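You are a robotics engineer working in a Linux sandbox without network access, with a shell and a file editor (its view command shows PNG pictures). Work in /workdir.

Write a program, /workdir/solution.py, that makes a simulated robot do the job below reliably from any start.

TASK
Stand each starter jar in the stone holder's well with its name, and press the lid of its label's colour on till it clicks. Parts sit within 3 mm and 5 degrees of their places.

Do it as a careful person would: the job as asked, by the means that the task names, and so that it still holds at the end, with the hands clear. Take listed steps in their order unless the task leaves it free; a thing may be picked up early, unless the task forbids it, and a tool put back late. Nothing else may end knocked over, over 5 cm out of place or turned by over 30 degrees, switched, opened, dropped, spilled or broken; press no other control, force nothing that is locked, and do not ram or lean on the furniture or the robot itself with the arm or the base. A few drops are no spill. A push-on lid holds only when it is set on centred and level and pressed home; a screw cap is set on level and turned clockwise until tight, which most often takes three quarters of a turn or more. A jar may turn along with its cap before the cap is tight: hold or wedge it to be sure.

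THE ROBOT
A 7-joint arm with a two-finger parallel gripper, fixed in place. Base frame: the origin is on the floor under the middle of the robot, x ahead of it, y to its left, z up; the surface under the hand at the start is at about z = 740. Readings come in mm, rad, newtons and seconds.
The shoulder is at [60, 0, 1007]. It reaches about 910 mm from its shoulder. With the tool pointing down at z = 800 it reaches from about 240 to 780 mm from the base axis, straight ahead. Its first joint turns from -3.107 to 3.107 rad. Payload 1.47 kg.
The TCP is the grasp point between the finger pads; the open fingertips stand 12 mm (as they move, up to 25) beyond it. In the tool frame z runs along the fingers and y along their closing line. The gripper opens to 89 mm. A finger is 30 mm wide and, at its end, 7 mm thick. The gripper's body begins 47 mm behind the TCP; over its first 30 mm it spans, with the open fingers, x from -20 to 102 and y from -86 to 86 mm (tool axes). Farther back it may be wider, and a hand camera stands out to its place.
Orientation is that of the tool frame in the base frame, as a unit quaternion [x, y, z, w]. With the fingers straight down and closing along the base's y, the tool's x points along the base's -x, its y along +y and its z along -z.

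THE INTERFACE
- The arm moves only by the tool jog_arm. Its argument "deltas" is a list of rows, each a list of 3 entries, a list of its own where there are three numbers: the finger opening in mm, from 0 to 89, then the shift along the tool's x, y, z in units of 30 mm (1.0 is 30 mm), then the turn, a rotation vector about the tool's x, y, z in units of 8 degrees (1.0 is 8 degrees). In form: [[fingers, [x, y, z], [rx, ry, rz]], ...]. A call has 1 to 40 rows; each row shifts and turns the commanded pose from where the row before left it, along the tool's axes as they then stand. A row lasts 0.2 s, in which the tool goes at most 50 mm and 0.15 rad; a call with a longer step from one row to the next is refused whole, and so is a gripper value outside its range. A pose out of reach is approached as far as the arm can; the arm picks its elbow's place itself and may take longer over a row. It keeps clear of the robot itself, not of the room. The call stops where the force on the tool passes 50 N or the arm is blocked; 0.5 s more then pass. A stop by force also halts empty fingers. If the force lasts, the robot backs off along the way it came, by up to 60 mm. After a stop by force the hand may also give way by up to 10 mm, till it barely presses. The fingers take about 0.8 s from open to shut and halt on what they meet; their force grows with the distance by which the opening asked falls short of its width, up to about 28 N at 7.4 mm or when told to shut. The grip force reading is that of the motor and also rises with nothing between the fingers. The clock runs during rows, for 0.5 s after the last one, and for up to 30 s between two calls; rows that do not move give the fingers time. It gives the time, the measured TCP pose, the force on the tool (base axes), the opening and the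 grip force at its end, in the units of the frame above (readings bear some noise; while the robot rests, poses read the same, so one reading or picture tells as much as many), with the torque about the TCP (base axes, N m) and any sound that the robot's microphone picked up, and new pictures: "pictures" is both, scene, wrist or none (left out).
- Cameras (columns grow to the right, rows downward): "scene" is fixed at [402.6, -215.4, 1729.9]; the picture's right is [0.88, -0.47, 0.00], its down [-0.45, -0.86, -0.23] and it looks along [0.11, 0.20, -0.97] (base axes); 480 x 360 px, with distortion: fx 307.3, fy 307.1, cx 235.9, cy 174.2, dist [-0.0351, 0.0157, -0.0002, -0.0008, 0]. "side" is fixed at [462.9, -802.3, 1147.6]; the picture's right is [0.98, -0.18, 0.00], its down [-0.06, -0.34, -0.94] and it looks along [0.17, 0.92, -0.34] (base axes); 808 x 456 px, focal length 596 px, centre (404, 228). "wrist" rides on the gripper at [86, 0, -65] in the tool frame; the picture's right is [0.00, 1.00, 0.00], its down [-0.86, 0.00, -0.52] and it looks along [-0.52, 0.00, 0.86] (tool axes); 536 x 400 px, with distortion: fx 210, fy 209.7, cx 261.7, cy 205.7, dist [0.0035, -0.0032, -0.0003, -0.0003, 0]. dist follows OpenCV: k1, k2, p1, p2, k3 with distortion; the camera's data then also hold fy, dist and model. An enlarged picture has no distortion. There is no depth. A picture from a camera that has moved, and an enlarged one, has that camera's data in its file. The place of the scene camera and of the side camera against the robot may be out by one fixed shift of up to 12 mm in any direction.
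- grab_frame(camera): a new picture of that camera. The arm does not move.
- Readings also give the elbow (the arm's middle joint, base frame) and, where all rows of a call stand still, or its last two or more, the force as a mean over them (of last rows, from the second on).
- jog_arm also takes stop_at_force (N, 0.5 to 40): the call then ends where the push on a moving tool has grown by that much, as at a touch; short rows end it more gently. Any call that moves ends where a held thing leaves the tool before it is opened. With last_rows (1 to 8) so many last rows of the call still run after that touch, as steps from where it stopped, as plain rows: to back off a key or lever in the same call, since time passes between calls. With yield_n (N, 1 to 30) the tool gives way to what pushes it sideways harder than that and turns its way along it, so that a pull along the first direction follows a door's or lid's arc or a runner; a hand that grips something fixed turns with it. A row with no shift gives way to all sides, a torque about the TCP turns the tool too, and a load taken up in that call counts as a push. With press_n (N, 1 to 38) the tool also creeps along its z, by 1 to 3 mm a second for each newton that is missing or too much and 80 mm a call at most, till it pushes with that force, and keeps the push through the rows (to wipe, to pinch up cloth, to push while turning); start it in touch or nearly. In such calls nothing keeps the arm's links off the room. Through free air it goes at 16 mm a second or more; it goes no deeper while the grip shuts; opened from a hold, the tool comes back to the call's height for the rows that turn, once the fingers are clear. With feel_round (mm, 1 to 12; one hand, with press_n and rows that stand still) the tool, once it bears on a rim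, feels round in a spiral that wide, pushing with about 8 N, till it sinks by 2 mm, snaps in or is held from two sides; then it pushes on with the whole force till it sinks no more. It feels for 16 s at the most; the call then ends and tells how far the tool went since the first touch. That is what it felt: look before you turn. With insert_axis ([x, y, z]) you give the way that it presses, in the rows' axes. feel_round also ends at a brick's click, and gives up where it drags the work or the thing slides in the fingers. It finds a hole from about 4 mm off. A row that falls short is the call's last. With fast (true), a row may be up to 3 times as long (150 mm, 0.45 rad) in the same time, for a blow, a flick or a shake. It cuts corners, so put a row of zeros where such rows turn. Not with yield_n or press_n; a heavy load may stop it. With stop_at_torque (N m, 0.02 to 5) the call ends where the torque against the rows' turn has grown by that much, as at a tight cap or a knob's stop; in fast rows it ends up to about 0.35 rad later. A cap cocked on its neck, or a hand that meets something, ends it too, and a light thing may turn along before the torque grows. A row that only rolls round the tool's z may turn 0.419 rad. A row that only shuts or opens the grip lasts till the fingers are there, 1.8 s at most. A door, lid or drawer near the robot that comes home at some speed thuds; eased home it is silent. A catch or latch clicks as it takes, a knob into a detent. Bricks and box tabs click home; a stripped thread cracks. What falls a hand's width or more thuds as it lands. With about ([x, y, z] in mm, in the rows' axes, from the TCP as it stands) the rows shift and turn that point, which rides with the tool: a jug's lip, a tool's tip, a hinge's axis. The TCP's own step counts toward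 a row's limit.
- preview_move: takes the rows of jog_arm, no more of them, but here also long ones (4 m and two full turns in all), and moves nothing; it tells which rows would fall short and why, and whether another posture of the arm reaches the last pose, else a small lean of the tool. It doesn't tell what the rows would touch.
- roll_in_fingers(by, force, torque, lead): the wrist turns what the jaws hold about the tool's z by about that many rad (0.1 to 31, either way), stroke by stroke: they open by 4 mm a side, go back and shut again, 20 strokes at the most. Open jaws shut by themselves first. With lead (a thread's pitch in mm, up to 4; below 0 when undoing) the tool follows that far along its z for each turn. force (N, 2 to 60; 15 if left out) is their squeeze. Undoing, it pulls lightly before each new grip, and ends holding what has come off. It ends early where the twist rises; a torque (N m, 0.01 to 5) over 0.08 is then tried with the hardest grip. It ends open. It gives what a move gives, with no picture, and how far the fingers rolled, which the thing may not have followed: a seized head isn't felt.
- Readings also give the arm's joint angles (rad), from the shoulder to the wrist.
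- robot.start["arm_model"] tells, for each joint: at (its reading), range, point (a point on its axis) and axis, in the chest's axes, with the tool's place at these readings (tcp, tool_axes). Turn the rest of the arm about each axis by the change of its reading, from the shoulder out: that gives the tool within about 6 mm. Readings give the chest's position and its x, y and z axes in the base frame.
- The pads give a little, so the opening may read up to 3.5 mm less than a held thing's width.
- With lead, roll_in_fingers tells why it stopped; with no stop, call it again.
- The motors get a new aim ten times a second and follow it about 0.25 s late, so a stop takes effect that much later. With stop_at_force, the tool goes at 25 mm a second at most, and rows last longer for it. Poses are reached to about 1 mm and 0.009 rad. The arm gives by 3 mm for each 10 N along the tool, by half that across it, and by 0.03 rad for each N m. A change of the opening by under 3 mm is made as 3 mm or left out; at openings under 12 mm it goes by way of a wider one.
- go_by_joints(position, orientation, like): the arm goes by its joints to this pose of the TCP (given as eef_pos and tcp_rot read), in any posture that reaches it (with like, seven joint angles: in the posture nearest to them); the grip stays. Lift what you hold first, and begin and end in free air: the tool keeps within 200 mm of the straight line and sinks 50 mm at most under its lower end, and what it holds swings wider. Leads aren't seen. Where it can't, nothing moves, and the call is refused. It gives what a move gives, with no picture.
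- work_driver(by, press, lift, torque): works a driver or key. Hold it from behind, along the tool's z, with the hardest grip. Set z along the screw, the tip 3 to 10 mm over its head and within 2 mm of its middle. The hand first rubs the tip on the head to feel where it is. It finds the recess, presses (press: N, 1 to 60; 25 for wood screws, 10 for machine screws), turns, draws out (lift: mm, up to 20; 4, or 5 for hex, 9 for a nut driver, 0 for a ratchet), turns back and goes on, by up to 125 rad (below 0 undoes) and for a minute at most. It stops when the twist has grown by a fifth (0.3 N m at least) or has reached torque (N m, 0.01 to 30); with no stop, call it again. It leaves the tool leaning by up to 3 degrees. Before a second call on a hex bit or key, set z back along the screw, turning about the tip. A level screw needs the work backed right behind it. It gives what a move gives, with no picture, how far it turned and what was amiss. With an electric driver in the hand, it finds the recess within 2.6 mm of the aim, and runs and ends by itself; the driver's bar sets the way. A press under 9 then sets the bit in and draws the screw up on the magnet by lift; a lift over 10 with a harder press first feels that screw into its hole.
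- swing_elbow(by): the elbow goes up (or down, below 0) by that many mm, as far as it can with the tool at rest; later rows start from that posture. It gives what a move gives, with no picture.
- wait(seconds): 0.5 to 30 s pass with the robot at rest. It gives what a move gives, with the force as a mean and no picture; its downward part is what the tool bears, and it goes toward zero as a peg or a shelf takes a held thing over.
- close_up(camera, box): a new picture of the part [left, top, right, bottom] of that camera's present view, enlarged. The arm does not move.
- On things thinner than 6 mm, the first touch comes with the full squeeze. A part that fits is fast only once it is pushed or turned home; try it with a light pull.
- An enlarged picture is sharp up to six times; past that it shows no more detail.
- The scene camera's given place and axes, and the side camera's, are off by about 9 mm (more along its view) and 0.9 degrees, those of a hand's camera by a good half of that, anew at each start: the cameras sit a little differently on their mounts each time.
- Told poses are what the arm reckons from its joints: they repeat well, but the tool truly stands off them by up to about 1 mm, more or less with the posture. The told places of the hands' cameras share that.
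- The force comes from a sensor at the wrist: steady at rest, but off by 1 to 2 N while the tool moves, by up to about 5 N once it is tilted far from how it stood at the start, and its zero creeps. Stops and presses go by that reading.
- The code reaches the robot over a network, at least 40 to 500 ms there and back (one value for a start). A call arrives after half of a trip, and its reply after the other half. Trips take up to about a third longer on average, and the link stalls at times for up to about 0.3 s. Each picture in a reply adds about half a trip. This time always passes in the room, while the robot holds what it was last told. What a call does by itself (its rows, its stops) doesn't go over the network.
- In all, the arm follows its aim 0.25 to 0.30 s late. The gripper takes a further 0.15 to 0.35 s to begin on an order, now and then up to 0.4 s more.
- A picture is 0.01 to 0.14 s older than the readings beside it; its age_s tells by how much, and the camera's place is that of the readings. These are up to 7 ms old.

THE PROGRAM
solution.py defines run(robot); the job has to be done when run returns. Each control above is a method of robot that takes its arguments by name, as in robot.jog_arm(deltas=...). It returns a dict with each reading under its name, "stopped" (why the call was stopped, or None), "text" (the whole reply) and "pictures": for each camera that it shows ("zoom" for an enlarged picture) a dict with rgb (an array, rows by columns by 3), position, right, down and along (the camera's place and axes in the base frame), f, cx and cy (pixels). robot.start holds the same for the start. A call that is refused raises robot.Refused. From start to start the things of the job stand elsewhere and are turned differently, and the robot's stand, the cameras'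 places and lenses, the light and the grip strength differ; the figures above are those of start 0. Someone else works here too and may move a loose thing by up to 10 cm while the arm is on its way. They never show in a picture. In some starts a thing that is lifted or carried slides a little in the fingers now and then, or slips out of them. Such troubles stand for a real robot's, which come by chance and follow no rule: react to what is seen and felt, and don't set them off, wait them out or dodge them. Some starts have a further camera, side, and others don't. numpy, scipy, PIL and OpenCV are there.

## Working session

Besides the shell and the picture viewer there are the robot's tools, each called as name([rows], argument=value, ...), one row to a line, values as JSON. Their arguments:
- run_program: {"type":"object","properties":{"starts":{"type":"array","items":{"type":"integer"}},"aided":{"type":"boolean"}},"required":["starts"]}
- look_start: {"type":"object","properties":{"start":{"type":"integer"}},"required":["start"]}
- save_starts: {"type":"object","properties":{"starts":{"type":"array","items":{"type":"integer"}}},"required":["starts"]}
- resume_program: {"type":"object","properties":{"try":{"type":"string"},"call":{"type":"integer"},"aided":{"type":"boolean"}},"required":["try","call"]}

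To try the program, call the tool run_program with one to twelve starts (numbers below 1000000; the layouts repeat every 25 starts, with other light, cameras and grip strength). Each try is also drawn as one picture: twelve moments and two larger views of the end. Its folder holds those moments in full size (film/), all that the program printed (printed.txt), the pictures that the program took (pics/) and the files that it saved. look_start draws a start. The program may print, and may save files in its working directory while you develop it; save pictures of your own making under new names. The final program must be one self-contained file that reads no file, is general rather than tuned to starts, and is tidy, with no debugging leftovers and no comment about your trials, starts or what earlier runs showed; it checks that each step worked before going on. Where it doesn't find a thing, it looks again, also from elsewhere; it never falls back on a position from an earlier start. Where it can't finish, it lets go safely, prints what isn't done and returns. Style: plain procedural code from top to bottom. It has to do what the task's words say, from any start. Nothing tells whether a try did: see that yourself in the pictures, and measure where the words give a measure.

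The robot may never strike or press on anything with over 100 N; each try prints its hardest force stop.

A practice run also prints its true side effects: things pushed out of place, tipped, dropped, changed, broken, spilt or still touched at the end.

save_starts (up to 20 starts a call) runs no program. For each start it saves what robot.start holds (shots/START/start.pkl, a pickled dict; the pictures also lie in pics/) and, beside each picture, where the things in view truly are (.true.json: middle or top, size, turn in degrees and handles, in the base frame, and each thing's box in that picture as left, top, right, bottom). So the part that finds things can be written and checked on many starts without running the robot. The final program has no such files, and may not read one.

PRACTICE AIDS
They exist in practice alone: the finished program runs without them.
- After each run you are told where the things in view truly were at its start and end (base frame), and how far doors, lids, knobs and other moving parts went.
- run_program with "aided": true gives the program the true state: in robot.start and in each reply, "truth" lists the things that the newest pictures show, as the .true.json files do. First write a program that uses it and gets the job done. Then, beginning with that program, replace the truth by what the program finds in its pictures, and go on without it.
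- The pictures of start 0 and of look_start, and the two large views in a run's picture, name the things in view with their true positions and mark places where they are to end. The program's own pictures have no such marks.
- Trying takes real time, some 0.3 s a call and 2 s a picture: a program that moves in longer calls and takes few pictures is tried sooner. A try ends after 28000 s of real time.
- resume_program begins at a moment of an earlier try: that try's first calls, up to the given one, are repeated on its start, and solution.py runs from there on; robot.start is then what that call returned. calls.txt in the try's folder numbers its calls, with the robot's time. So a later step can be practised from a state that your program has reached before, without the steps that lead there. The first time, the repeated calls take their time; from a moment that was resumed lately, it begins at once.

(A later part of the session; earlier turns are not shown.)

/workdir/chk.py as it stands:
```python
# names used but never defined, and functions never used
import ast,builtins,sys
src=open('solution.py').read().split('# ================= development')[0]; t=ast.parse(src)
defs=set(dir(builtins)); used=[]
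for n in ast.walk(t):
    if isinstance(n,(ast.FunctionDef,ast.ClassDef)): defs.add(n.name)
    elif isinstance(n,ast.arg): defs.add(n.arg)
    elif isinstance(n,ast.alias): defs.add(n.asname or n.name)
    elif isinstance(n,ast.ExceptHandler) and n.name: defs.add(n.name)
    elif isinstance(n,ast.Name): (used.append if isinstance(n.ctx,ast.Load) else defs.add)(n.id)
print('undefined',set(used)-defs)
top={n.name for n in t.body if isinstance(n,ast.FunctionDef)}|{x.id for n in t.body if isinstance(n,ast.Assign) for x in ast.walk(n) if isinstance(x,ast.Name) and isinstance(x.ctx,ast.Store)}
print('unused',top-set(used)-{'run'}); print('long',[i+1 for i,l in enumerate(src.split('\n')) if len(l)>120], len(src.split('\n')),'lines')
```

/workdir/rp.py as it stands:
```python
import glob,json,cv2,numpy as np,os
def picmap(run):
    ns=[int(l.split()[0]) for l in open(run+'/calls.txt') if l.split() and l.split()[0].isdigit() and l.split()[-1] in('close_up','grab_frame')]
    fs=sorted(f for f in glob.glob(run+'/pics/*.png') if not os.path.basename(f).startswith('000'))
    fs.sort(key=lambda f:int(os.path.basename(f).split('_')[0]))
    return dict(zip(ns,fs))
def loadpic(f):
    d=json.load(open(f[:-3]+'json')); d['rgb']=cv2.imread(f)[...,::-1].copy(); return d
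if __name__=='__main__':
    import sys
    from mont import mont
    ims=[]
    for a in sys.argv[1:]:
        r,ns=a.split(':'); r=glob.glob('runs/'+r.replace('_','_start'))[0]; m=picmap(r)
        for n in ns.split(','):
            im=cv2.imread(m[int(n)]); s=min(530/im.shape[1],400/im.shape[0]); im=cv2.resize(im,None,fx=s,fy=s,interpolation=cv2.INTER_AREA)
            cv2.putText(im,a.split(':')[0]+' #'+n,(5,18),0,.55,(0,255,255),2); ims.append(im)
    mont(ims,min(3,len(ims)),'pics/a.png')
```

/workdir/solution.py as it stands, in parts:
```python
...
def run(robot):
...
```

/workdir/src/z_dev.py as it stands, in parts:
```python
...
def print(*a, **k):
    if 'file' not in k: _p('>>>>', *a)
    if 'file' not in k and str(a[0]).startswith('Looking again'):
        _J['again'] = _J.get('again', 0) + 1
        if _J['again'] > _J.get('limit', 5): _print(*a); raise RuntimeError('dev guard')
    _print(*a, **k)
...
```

View /workdir/pics/a.png

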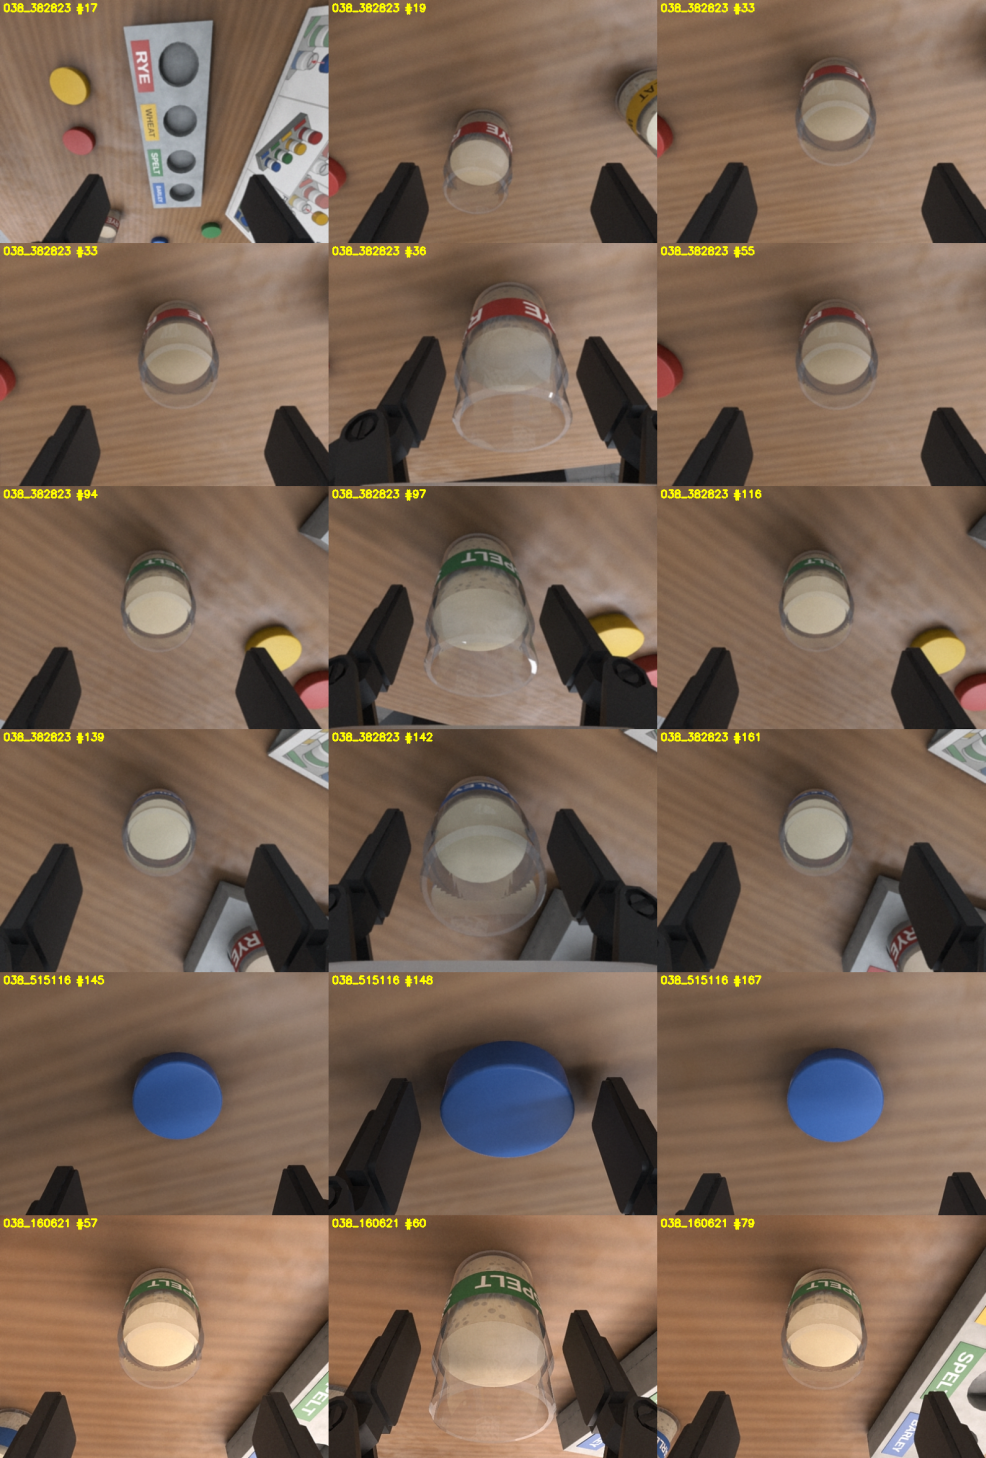

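View /workdir/pics/ends.png

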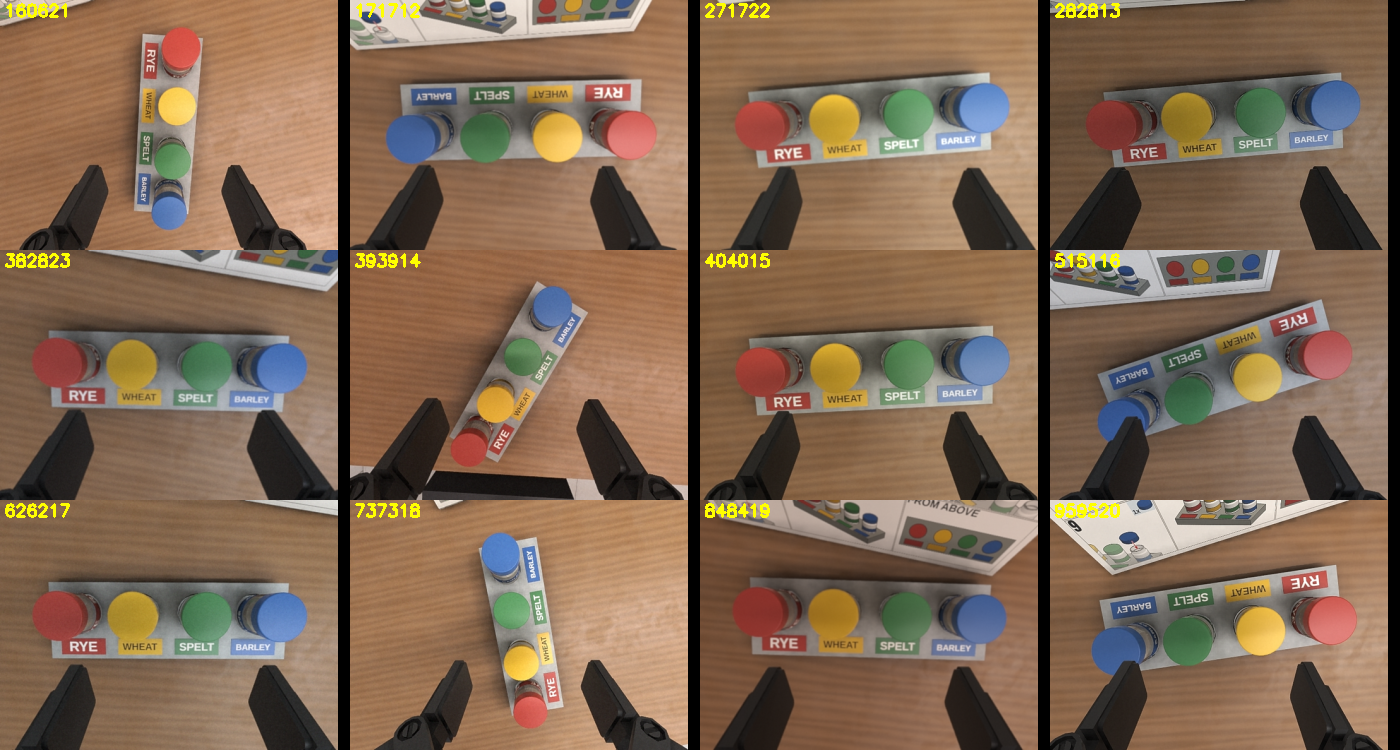

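run_program(starts=[493924,604049,715102,826203,937310,148412,259514,360618,471721,582806,693909,704019], aided=false)

```text
start 493924: the program ran to its end; ended at 331 s after 180 calls; force stops 0; side effects: none; picture: runs/039_start493924/film.png
truly, at the start (base frame, mm): jar holder middle [659.0, 7.0, 756.0], turned -106.0 degrees; rye starter jar middle [511.0, -288.0, 781.0], turned -37.0 degrees; wheat starter jar middle [677.0, -305.0, 781.0], turned -124.0 degrees; spelt starter jar middle [519.0, 398.0, 781.0], turned 172.0 degrees; barley starter jar middle [676.0, 278.0, 781.0], turned 104.0 degrees; red lid middle [800.0, 385.0, 748.0], turned -151.0 degrees; yellow lid middle [798.0, 257.0, 748.0], turned -5.0 degrees; green lid middle [479.0, 77.0, 748.0], turned 160.0 degrees; blue lid middle [579.0, 254.0, 748.0], turned 35.0 degrees
truly, at the end (base frame, mm): jar holder middle [659.0, 7.0, 756.0], turned -106.0 degrees; rye starter jar middle [703.0, 122.0, 793.0], turned 6.0 degrees; wheat starter jar middle [681.0, 43.0, 793.0], turned -66.0 degrees; spelt starter jar middle [659.0, -36.0, 793.0], turned 167.0 degrees; barley starter jar middle [636.0, -115.0, 793.0], turned 118.0 degrees; red lid middle [703.0, 122.0, 830.0], turned -162.0 degrees; yellow lid middle [681.0, 43.0, 830.0], turned 53.0 degrees; green lid middle [659.0, -36.0, 830.0], turned -174.0 degrees; blue lid middle [636.0, -115.0, 830.0], turned 48.0 degrees
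Looking again: the wheat jar is not where it was.
All jars stand in their wells with their lids on.

start 604049: the program ran to its end; ended at 307 s after 179 calls; force stops 0; side effects: none; picture: runs/039_start604049/film.png
truly, at the start (base frame, mm): jar holder middle [659.0, 7.0, 756.0], turned -106.0 degrees; rye starter jar middle [511.0, -288.0, 781.0], turned -37.0 degrees; wheat starter jar middle [677.0, -305.0, 781.0], turned -124.0 degrees; spelt starter jar middle [519.0, 398.0, 781.0], turned 172.0 degrees; barley starter jar middle [676.0, 278.0, 781.0], turned 104.0 degrees; red lid middle [800.0, 385.0, 748.0], turned -151.0 degrees; yellow lid middle [798.0, 257.0, 748.0], turned -5.0 degrees; green lid middle [479.0, 77.0, 748.0], turned 160.0 degrees; blue lid middle [579.0, 254.0, 748.0], turned 35.0 degrees
truly, at the end (base frame, mm): jar holder middle [659.0, 7.0, 756.0], turned -106.0 degrees; rye starter jar middle [703.0, 122.0, 793.0], turned 6.0 degrees; wheat starter jar middle [681.0, 43.0, 793.0], turned -64.0 degrees; spelt starter jar middle [659.0, -35.0, 793.0], turned 167.0 degrees; barley starter jar middle [637.0, -114.0, 793.0], turned 119.0 degrees; red lid middle [703.0, 122.0, 830.0], turned -163.0 degrees; yellow lid middle [681.0, 43.0, 830.0], turned 53.0 degrees; green lid middle [659.0, -35.0, 830.0], turned -164.0 degrees; blue lid middle [637.0, -114.0, 830.0], turned 48.0 degrees
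All jars stand in their wells with their lids on.

start 715102: the program ran to its end; ended at 489 s after 265 calls; force stops 0; side effects: none; picture: runs/039_start715102/film.png
truly, at the start (base frame, mm): jar holder middle [599.0, -25.0, 756.0], turned -177.0 degrees; rye starter jar middle [701.0, -248.0, 781.0], turned -150.0 degrees; wheat starter jar middle [634.0, -370.0, 781.0], turned 44.0 degrees; spelt starter jar middle [618.0, 121.0, 781.0], turned 68.0 degrees; barley starter jar middle [799.0, 303.0, 781.0], turned -65.0 degrees; red lid middle [527.0, 181.0, 748.0], turned -149.0 degrees; yellow lid middle [654.0, 343.0, 748.0], turned 57.0 degrees; green lid middle [844.0, -339.0, 748.0], turned -116.0 degrees; blue lid middle [584.0, -273.0, 748.0], turned -167.0 degrees
truly, at the end (base frame, mm): jar holder middle [599.0, -25.0, 756.0], turned -177.0 degrees; rye starter jar middle [723.0, -31.0, 793.0], turned -131.0 degrees; wheat starter jar middle [640.0, -35.0, 793.0], turned 75.0 degrees; spelt starter jar middle [558.0, -39.0, 793.0], turned 52.0 degrees; barley starter jar middle [476.0, -43.0, 793.0], turned -159.0 degrees; red lid middle [723.0, -31.0, 830.0], turned -173.0 degrees; yellow lid middle [640.0, -35.0, 830.0], turned 30.0 degrees; green lid middle [558.0, -39.0, 830.0], turned -153.0 degrees; blue lid middle [476.0, -43.0, 830.0], turned -152.0 degrees
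Looking again: the barley jar slipped out of the fingers.
Looking again: the fingers did not get round the blue lid.
All jars stand in their wells with their lids on.

start 826203: the program ran to its end; ended at 320 s after 177 calls; force stops 0; side effects: none; picture: runs/039_start826203/film.png
truly, at the start (base frame, mm): jar holder middle [653.0, 251.0, 756.0], turned -92.0 degrees; rye starter jar middle [516.0, 70.0, 781.0], turned -82.0 degrees; wheat starter jar middle [688.0, 15.0, 781.0], turned -98.0 degrees; spelt starter jar middle [492.0, 270.0, 781.0], turned -66.0 degrees; barley starter jar middle [467.0, 548.0, 781.0], turned 68.0 degrees; red lid middle [565.0, 535.0, 748.0], turned -61.0 degrees; yellow lid middle [434.0, 374.0, 748.0], turned 116.0 degrees; green lid middle [858.0, -32.0, 748.0], turned -139.0 degrees; blue lid middle [398.0, 43.0, 748.0], turned -172.0 degrees
truly, at the end (base frame, mm): jar holder middle [653.0, 251.0, 756.0], turned -92.0 degrees; rye starter jar middle [667.0, 372.0, 793.0], turned -58.0 degrees; wheat starter jar middle [665.0, 291.0, 793.0], turned -43.0 degrees; spelt starter jar middle [663.0, 209.0, 793.0], turned -50.0 degrees; barley starter jar middle [660.0, 128.0, 793.0], turned 67.0 degrees; red lid middle [667.0, 372.0, 830.0], turned -52.0 degrees; yellow lid middle [665.0, 291.0, 830.0], turned 128.0 degrees; green lid middle [663.0, 209.0, 830.0], turned -62.0 degrees; blue lid middle [660.0, 128.0, 830.0], turned -127.0 degrees
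Looking again: the green lid slipped out of the fingers.
All jars stand in their wells with their lids on.

start 937310: the program ran to its end; ended at 363 s after 209 calls; force stops 0; side effects: none; picture: runs/039_start937310/film.png
truly, at the start (base frame, mm): jar holder middle [716.0, -63.0, 756.0], turned -89.0 degrees; rye starter jar middle [678.0, -586.0, 781.0], turned -111.0 degrees; wheat starter jar middle [470.0, -287.0, 781.0], turned 48.0 degrees; spelt starter jar middle [582.0, 33.0, 781.0], turned 78.0 degrees; barley starter jar middle [608.0, 164.0, 781.0], turned -132.0 degrees; red lid middle [603.0, -204.0, 748.0], turned -81.0 degrees; yellow lid middle [830.0, 93.0, 748.0], turned -171.0 degrees; green lid middle [584.0, -383.0, 748.0], turned 65.0 degrees; blue lid middle [554.0, -71.0, 748.0], turned -28.0 degrees
truly, at the end (base frame, mm): jar holder middle [716.0, -63.0, 756.0], turned -89.0 degrees; rye starter jar middle [725.0, 61.0, 793.0], turned -11.0 degrees; wheat starter jar middle [726.0, -21.0, 793.0], turned 31.0 degrees; spelt starter jar middle [728.0, -103.0, 793.0], turned 35.0 degrees; barley starter jar middle [729.0, -185.0, 793.0], turned 156.0 degrees; red lid middle [725.0, 61.0, 830.0], turned -4.0 degrees; yellow lid middle [726.0, -21.0, 830.0], turned -99.0 degrees; green lid middle [728.0, -103.0, 830.0], turned 42.0 degrees; blue lid middle [729.0, -185.0, 830.0], turned -75.0 degrees
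All jars stand in their wells with their lids on.

start 148412: the program ran to its end; ended at 346 s after 203 calls; force stops 0; side effects: none; picture: runs/039_start148412/film.png
truly, at the start (base frame, mm): jar holder middle [687.0, 25.0, 756.0], turned 94.0 degrees; rye starter jar middle [403.0, -102.0, 781.0], turned -51.0 degrees; wheat starter jar middle [871.0, -292.0, 781.0], turned 178.0 degrees; spelt starter jar middle [569.0, 242.0, 781.0], turned 109.0 degrees; barley starter jar middle [677.0, 333.0, 781.0], turned -159.0 degrees; red lid middle [558.0, -22.0, 748.0], turned -124.0 degrees; yellow lid middle [503.0, 349.0, 748.0], turned 178.0 degrees; green lid middle [778.0, -271.0, 748.0], turned -8.0 degrees; blue lid middle [551.0, -139.0, 748.0], turned 42.0 degrees
truly, at the end (base frame, mm): jar holder middle [687.0, 25.0, 756.0], turned 94.0 degrees; rye starter jar middle [682.0, -98.0, 793.0], turned -43.0 degrees; wheat starter jar middle [677.0, -16.0, 793.0], turned -163.0 degrees; spelt starter jar middle [671.0, 64.0, 793.0], turned 139.0 degrees; barley starter jar middle [666.0, 147.0, 793.0], turned -135.0 degrees; red lid middle [682.0, -98.0, 830.0], turned -109.0 degrees; yellow lid middle [677.0, -16.0, 830.0], turned 90.0 degrees; green lid middle [671.0, 64.0, 830.0], turned 78.0 degrees; blue lid middle [666.0, 147.0, 830.0], turned 121.0 degrees
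Looking again: the fingers did not get round the wheat jar.
All jars stand in their wells with their lids on.

start 259514: the program ran to its end; ended at 474 s after 248 calls; force stops 0; side effects: none; picture: runs/039_start259514/film.png
truly, at the start (base frame, mm): jar holder middle [443.0, 22.0, 756.0], turned -26.0 degrees; rye starter jar middle [529.0, -164.0, 781.0], turned -108.0 degrees; wheat starter jar middle [681.0, -122.0, 781.0], turned 136.0 degrees; spelt starter jar middle [451.0, 240.0, 781.0], turned 137.0 degrees; barley starter jar middle [615.0, 204.0, 781.0], turned 84.0 degrees; red lid middle [741.0, 21.0, 748.0], turned -26.0 degrees; yellow lid middle [720.0, 151.0, 748.0], turned 10.0 degrees; green lid middle [704.0, -260.0, 748.0], turned 3.0 degrees; blue lid middle [848.0, -181.0, 748.0], turned 94.0 degrees
truly, at the end (base frame, mm): jar holder middle [443.0, 22.0, 756.0], turned -26.0 degrees; rye starter jar middle [336.0, 87.0, 793.0], turned 48.0 degrees; wheat starter jar middle [410.0, 51.0, 793.0], turned 155.0 degrees; spelt starter jar middle [484.0, 14.0, 793.0], turned 108.0 degrees; barley starter jar middle [557.0, -22.0, 793.0], turned 34.0 degrees; red lid middle [336.0, 87.0, 830.0], turned 109.0 degrees; yellow lid middle [410.0, 51.0, 830.0], turned 5.0 degrees; green lid middle [484.0, 14.0, 830.0], turned 27.0 degrees; blue lid middle [557.0, -22.0, 830.0], turned 110.0 degrees
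Looking again: the barley jar slipped out of the fingers.
Looking again: the barley jar is not where it was.
Looking again: the barley jar slipped out of the fingers.
All jars stand in their wells with their lids on.

start 360618: the program ran to its end; ended at 316 s after 192 calls; force stops 0; side effects: none; picture: runs/039_start360618/film.png
truly, at the start (base frame, mm): jar holder middle [569.0, -124.0, 756.0], turned -3.0 degrees; rye starter jar middle [686.0, -374.0, 781.0], turned 138.0 degrees; wheat starter jar middle [594.0, -346.0, 781.0], turned -142.0 degrees; spelt starter jar middle [610.0, 36.0, 781.0], turned 48.0 degrees; barley starter jar middle [596.0, 209.0, 781.0], turned 82.0 degrees; red lid middle [430.0, 82.0, 748.0], turned 170.0 degrees; yellow lid middle [753.0, 65.0, 748.0], turned -13.0 degrees; green lid middle [499.0, -511.0, 748.0], turned 146.0 degrees; blue lid middle [496.0, -307.0, 748.0], turned 133.0 degrees
truly, at the end (base frame, mm): jar holder middle [569.0, -124.0, 756.0], turned -3.0 degrees; rye starter jar middle [446.0, -104.0, 793.0], turned 154.0 degrees; wheat starter jar middle [527.0, -109.0, 793.0], turned -122.0 degrees; spelt starter jar middle [609.0, -114.0, 793.0], turned 33.0 degrees; barley starter jar middle [692.0, -119.0, 793.0], turned 50.0 degrees; red lid middle [446.0, -104.0, 830.0], turned 142.0 degrees; yellow lid middle [527.0, -109.0, 830.0], turned -31.0 degrees; green lid middle [609.0, -114.0, 830.0], turned -179.0 degrees; blue lid middle [692.0, -119.0, 830.0], turned 158.0 degrees
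Looking again: the fingers did not get round the blue lid.
All jars stand in their wells with their lids on.

start 471721: the program ran to its end; ended at 319 s after 199 calls; force stops 0; side effects: none; picture: runs/039_start471721/film.png
truly, at the start (base frame, mm): jar holder middle [601.0, -173.0, 756.0], turned 159.0 degrees; rye starter jar middle [530.0, -470.0, 781.0], turned 6.0 degrees; wheat starter jar middle [535.0, -347.0, 781.0], turned -166.0 degrees; spelt starter jar middle [649.0, 16.0, 781.0], turned -53.0 degrees; barley starter jar middle [494.0, 175.0, 781.0], turned 126.0 degrees; red lid middle [731.0, 156.0, 748.0], turned 76.0 degrees; yellow lid middle [760.0, 40.0, 748.0], turned -147.0 degrees; green lid middle [793.0, -399.0, 748.0], turned 79.0 degrees; blue lid middle [639.0, -339.0, 748.0], turned 117.0 degrees
truly, at the end (base frame, mm): jar holder middle [601.0, -173.0, 756.0], turned 159.0 degrees; rye starter jar middle [710.0, -229.0, 793.0], turned 26.0 degrees; wheat starter jar middle [634.0, -199.0, 793.0], turned -148.0 degrees; spelt starter jar middle [557.0, -169.0, 793.0], turned -72.0 degrees; barley starter jar middle [481.0, -139.0, 793.0], turned 86.0 degrees; red lid middle [710.0, -229.0, 830.0], turned 43.0 degrees; yellow lid middle [634.0, -199.0, 830.0], turned -169.0 degrees; green lid middle [557.0, -169.0, 830.0], turned 136.0 degrees; blue lid middle [481.0, -139.0, 830.0], turned 150.0 degrees
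All jars stand in their wells with their lids on.

start 582806: the program ran to its end; ended at 323 s after 186 calls; force stops 0; side effects: none; picture: runs/039_start582806/film.png
truly, at the start (base frame, mm): jar holder middle [680.0, -50.0, 756.0], turned -90.0 degrees; rye starter jar middle [510.0, -253.0, 781.0], turned -128.0 degrees; wheat starter jar middle [559.0, -152.0, 781.0], turned -177.0 degrees; spelt starter jar middle [617.0, 171.0, 781.0], turned 20.0 degrees; barley starter jar middle [861.0, 154.0, 781.0], turned -57.0 degrees; red lid middle [528.0, 17.0, 748.0], turned 178.0 degrees; yellow lid middle [554.0, 252.0, 748.0], turned 178.0 degrees; green lid middle [659.0, -283.0, 748.0], turned 122.0 degrees; blue lid middle [405.0, 79.0, 748.0], turned 136.0 degrees
truly, at the end (base frame, mm): jar holder middle [680.0, -50.0, 756.0], turned -90.0 degrees; rye starter jar middle [691.0, 73.0, 793.0], turned -93.0 degrees; wheat starter jar middle [692.0, -9.0, 793.0], turned -110.0 degrees; spelt starter jar middle [691.0, -91.0, 793.0], turned -95.0 degrees; barley starter jar middle [691.0, -172.0, 793.0], turned -121.0 degrees; red lid middle [691.0, 73.0, 830.0], turned -130.0 degrees; yellow lid middle [692.0, -9.0, 830.0], turned -151.0 degrees; green lid middle [691.0, -91.0, 830.0], turned 118.0 degrees; blue lid middle [691.0, -172.0, 830.0], turned 69.0 degrees
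All jars stand in their wells with their lids on.

start 693909: the program ran to its end; ended at 320 s after 224 calls; force stops 0; side effects: none; picture: runs/039_start693909/film.png
truly, at the start (base frame, mm): jar holder middle [674.0, -55.0, 756.0], turned -79.0 degrees; rye starter jar middle [725.0, -361.0, 781.0], turned -169.0 degrees; wheat starter jar middle [584.0, -429.0, 781.0], turned -111.0 degrees; spelt starter jar middle [633.0, 241.0, 781.0], turned -29.0 degrees; barley starter jar middle [385.0, 17.0, 781.0], turned 147.0 degrees; red lid middle [818.0, 190.0, 748.0], turned 71.0 degrees; yellow lid middle [496.0, -17.0, 748.0], turned 147.0 degrees; green lid middle [418.0, -210.0, 748.0], turned 58.0 degrees; blue lid middle [439.0, -107.0, 748.0], turned -9.0 degrees
truly, at the end (base frame, mm): jar holder middle [674.0, -55.0, 756.0], turned -79.0 degrees; rye starter jar middle [661.0, 68.0, 793.0], turned -134.0 degrees; wheat starter jar middle [678.0, -12.0, 793.0], turned -113.0 degrees; spelt starter jar middle [693.0, -92.0, 793.0], turned -85.0 degrees; barley starter jar middle [710.0, -172.0, 793.0], turned 99.0 degrees; red lid middle [661.0, 68.0, 830.0], turned 123.0 degrees; yellow lid middle [678.0, -12.0, 830.0], turned 108.0 degrees; green lid middle [693.0, -92.0, 830.0], turned 40.0 degrees; blue lid middle [710.0, -172.0, 830.0], turned -37.0 degrees
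All jars stand in their wells with their lids on.

start 704019: the program ran to its end; ended at 356 s after 182 calls; force stops 0; side effects: none; picture: runs/039_start704019/film.png
truly, at the start (base frame, mm): jar holder middle [742.0, 44.0, 756.0], turned -88.0 degrees; rye starter jar middle [447.0, -112.0, 781.0], turned -86.0 degrees; wheat starter jar middle [445.0, 8.0, 781.0], turned -113.0 degrees; spelt starter jar middle [526.0, 77.0, 781.0], turned -176.0 degrees; barley starter jar middle [573.0, 178.0, 781.0], turned -172.0 degrees; red lid middle [682.0, 343.0, 748.0], turned 5.0 degrees; yellow lid middle [564.0, 285.0, 748.0], turned -28.0 degrees; green lid middle [686.0, -238.0, 748.0], turned 77.0 degrees; blue lid middle [608.0, -45.0, 748.0], turned -11.0 degrees
truly, at the end (base frame, mm): jar holder middle [742.0, 44.0, 756.0], turned -88.0 degrees; rye starter jar middle [750.0, 167.0, 793.0], turned -55.0 degrees; wheat starter jar middle [753.0, 85.0, 793.0], turned -57.0 degrees; spelt starter jar middle [754.0, 4.0, 793.0], turned 124.0 degrees; barley starter jar middle [757.0, -77.0, 793.0], turned 123.0 degrees; red lid middle [750.0, 167.0, 830.0], turned 30.0 degrees; yellow lid middle [753.0, 85.0, 830.0], turned 0.0 degrees; green lid middle [754.0, 4.0, 830.0], turned -174.0 degrees; blue lid middle [757.0, -77.0, 830.0], turned -51.0 degrees
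Looking again: the fingers did not get round the green lid.
All jars stand in their wells with their lids on.
```

```bash
cd /workdir && python3 - <<'E'
import rp, subprocess
args=[]
for r in ('715102','259514','826203'):
    d='runs/039_start'+r; m=rp.picmap(d)
    calls=[l.split() for l in open(d+'/calls.txt') if l.split() and l.split()[0].isdigit()]
    gs=[int(c[0]) for c in calls if c[-1]=='go_by_joints'][1:]
    ns=[]
    for g in gs:
        # first close-up taken over the part after the survey
        ns+=[int(calls[i][0]) for i in range(1,len(calls)-2) if int(calls[i][0])>g and calls[i][-1]=='close_up' and calls[i-1][-1]=='jog_arm'][:2]
    print(r,gs,ns); args.append(f"039_{r}:"+','.join(map(str,ns)))
subprocess.run(['python3','rp.py',*args])
import cv2; im=cv2.imread('pics/a.png'); cv2.imwrite('pics/a.png', cv2.resize(im,None,fx=.65,fy=.65,interpolation=cv2.INTER_AREA))
E
cat runs/03[789]_*/printed.txt | sed -E 's/(rye|wheat|spelt|barley) jar/jar/; s/(red|yellow|green|blue) lid/lid/' | sort | uniq -c
echo "runs with slips: $(grep -l slipped runs/03[789]_*/printed.txt | wc -l)"; for f in runs/03[789]_*/solution.py; do cmp -s $f solution.py || echo differs $f; done; cmp solution.py final_v3.py && echo same
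```

```text
715102 [100, 221] [112, 115, 233, 236]
259514 [89, 103, 125] [101, 115, 115, 118, 137, 140]
826203 [128] [140, 143]
     36 All jars stand in their wells with their lids on.
      1 Looking again: the fingers did not get round the jar.
      6 Looking again: the fingers did not get round the lid.
      3 Looking again: the jar is not where it was.
      9 Looking again: the jar slipped out of the fingers.
      2 Looking again: the lid slipped out of the fingers.
runs with slips: 8
same
```

View /workdir/pics/a.png

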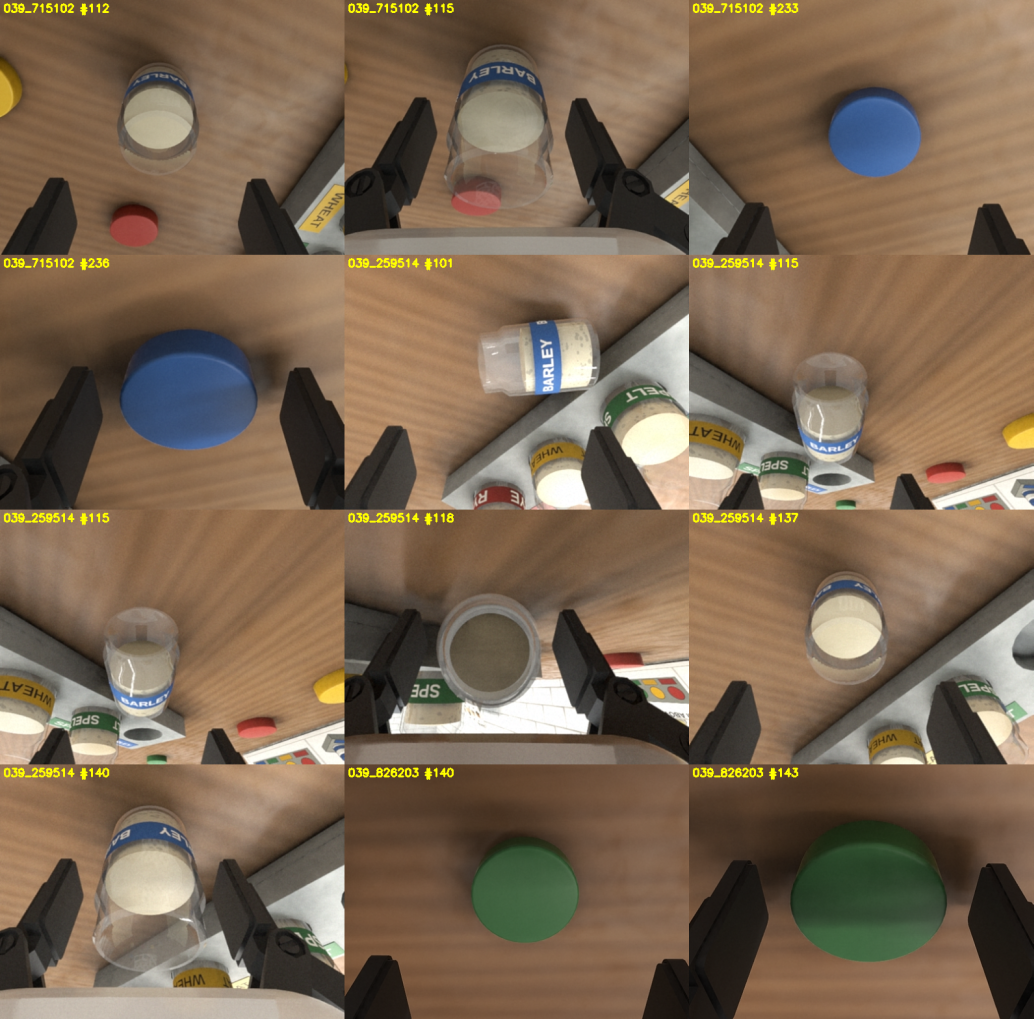

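```bash
cd /workdir && python3 - <<'E'
import numpy as np
rows={493924:((659,7,-106),[(703,122),(681,43),(659,-36),(636,-115)]),604049:((659,7,-106),[(703,122),(681,43),(659,-35),(637,-114)]),
715102:((599,-25,-177),[(723,-31),(640,-35),(558,-39),(476,-43)]),826203:((653,251,-92),[(667,372),(665,291),(663,209),(660,128)]),
937310:((716,-63,-89),[(725,61),(726,-21),(728,-103),(729,-185)]),148412:((687,25,94),[(682,-98),(677,-16),(671,64),(666,147)]),
259514:((443,22,-26),[(336,87),(410,51),(484,14),(557,-22)]),360618:((569,-124,-3),[(446,-104),(527,-109),(609,-114),(692,-119)]),
471721:((601,-173,159),[(710,-229),(634,-199),(557,-169),(481,-139)]),582806:((680,-50,-90),[(691,73),(692,-9),(691,-91),(691,-172)]),
693909:((674,-55,-79),[(661,68),(678,-12),(693,-92),(710,-172)]),704019:((742,44,-88),[(750,167),(753,85),(754,4),(757,-77)])}
for s,((x,y,a),js) in rows.items():
    a=np.radians(a); R=np.array([[np.cos(a),-np.sin(a)],[np.sin(a),np.cos(a)]])
    print(s,[round(float(np.linalg.norm(np.array(j)-([x,y]+R@[(i-1.5)*82,12]))),1) for i,j in enumerate(js)],end='; ')
E
echo; python3 chk.py; grep -n "^import\|^from" solution.py; grep -nE "open\(|pickle|truth|time\.sleep|imwrite|start [0-9]|TODO|debug" solution.py; grep -n "^\s*#" solution.py; tail -5 solution.py
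```

```text
493924 [1.4, 0.8, 0.4, 0.8]; 604049 [1.4, 0.8, 0.8, 0.7]; 715102 [0.7, 0.6, 0.7, 0.9]; 826203 [2.7, 1.5, 0.8, 0.8]; 937310 [1.2, 1.5, 1.1, 1.4]; 148412 [1.7, 1.2, 1.6, 0.5]; 259514 [1.7, 1.4, 1.4, 2.0]; 360618 [1.8, 1.9, 1.6, 0.7]; 471721 [1.7, 1.0, 1.5, 1.4]; 582806 [1.0, 0.0, 1.0, 1.4]; 693909 [1.3, 0.5, 1.1, 1.6]; 704019 [0.5, 0.6, 1.5, 2.0]; 
undefined set()
unused set()
long [] 1474 lines
7:import functools
8:import itertools
9:from types import SimpleNamespace
11:import cv2
12:import numpy as np
13:from scipy.ndimage import map_coordinates
14:from scipy.optimize import least_squares
15:from scipy.spatial.transform import Rotation
22:# The parts. Heights count from a part's underside.
34:# The robot.
48:# Where a part is aimed, attempt by attempt, along the hand's heading and across it.
51:# Where the hand looks from, as azimuth, radius, height over the table and lean, in degrees and mm.
116:# ---------------------------------------------------------------- pictures
195:# ---------------------------------------------------------------- fitting outlines to edges
248:# ---------------------------------------------------------------- the holder and the leaflet
403:# ---------------------------------------------------------------- jars and lids
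527:# ---------------------------------------------------------------- searching the table
675:# ---------------------------------------------------------------- room for the hand
793:# ---------------------------------------------------------------- moving and looking
908:# ---------------------------------------------------------------- finding things
1074:# ---------------------------------------------------------------- choosing poses
1185:# ---------------------------------------------------------------- taking and setting down
1247:# ---------------------------------------------------------------- seating jars and lids
1364:# ---------------------------------------------------------------- the job
        withdraw(job)
    except (Setback, robot.Refused) as trouble:
        print(f"The hand could not be taken away: {trouble}.")
    undone = [title(thing) for thing in job.things.values() if not thing.placed]
    print("Not in place: " + ", ".join(undone) + "." if undone else "All jars stand in their wells with their lids on.")
```

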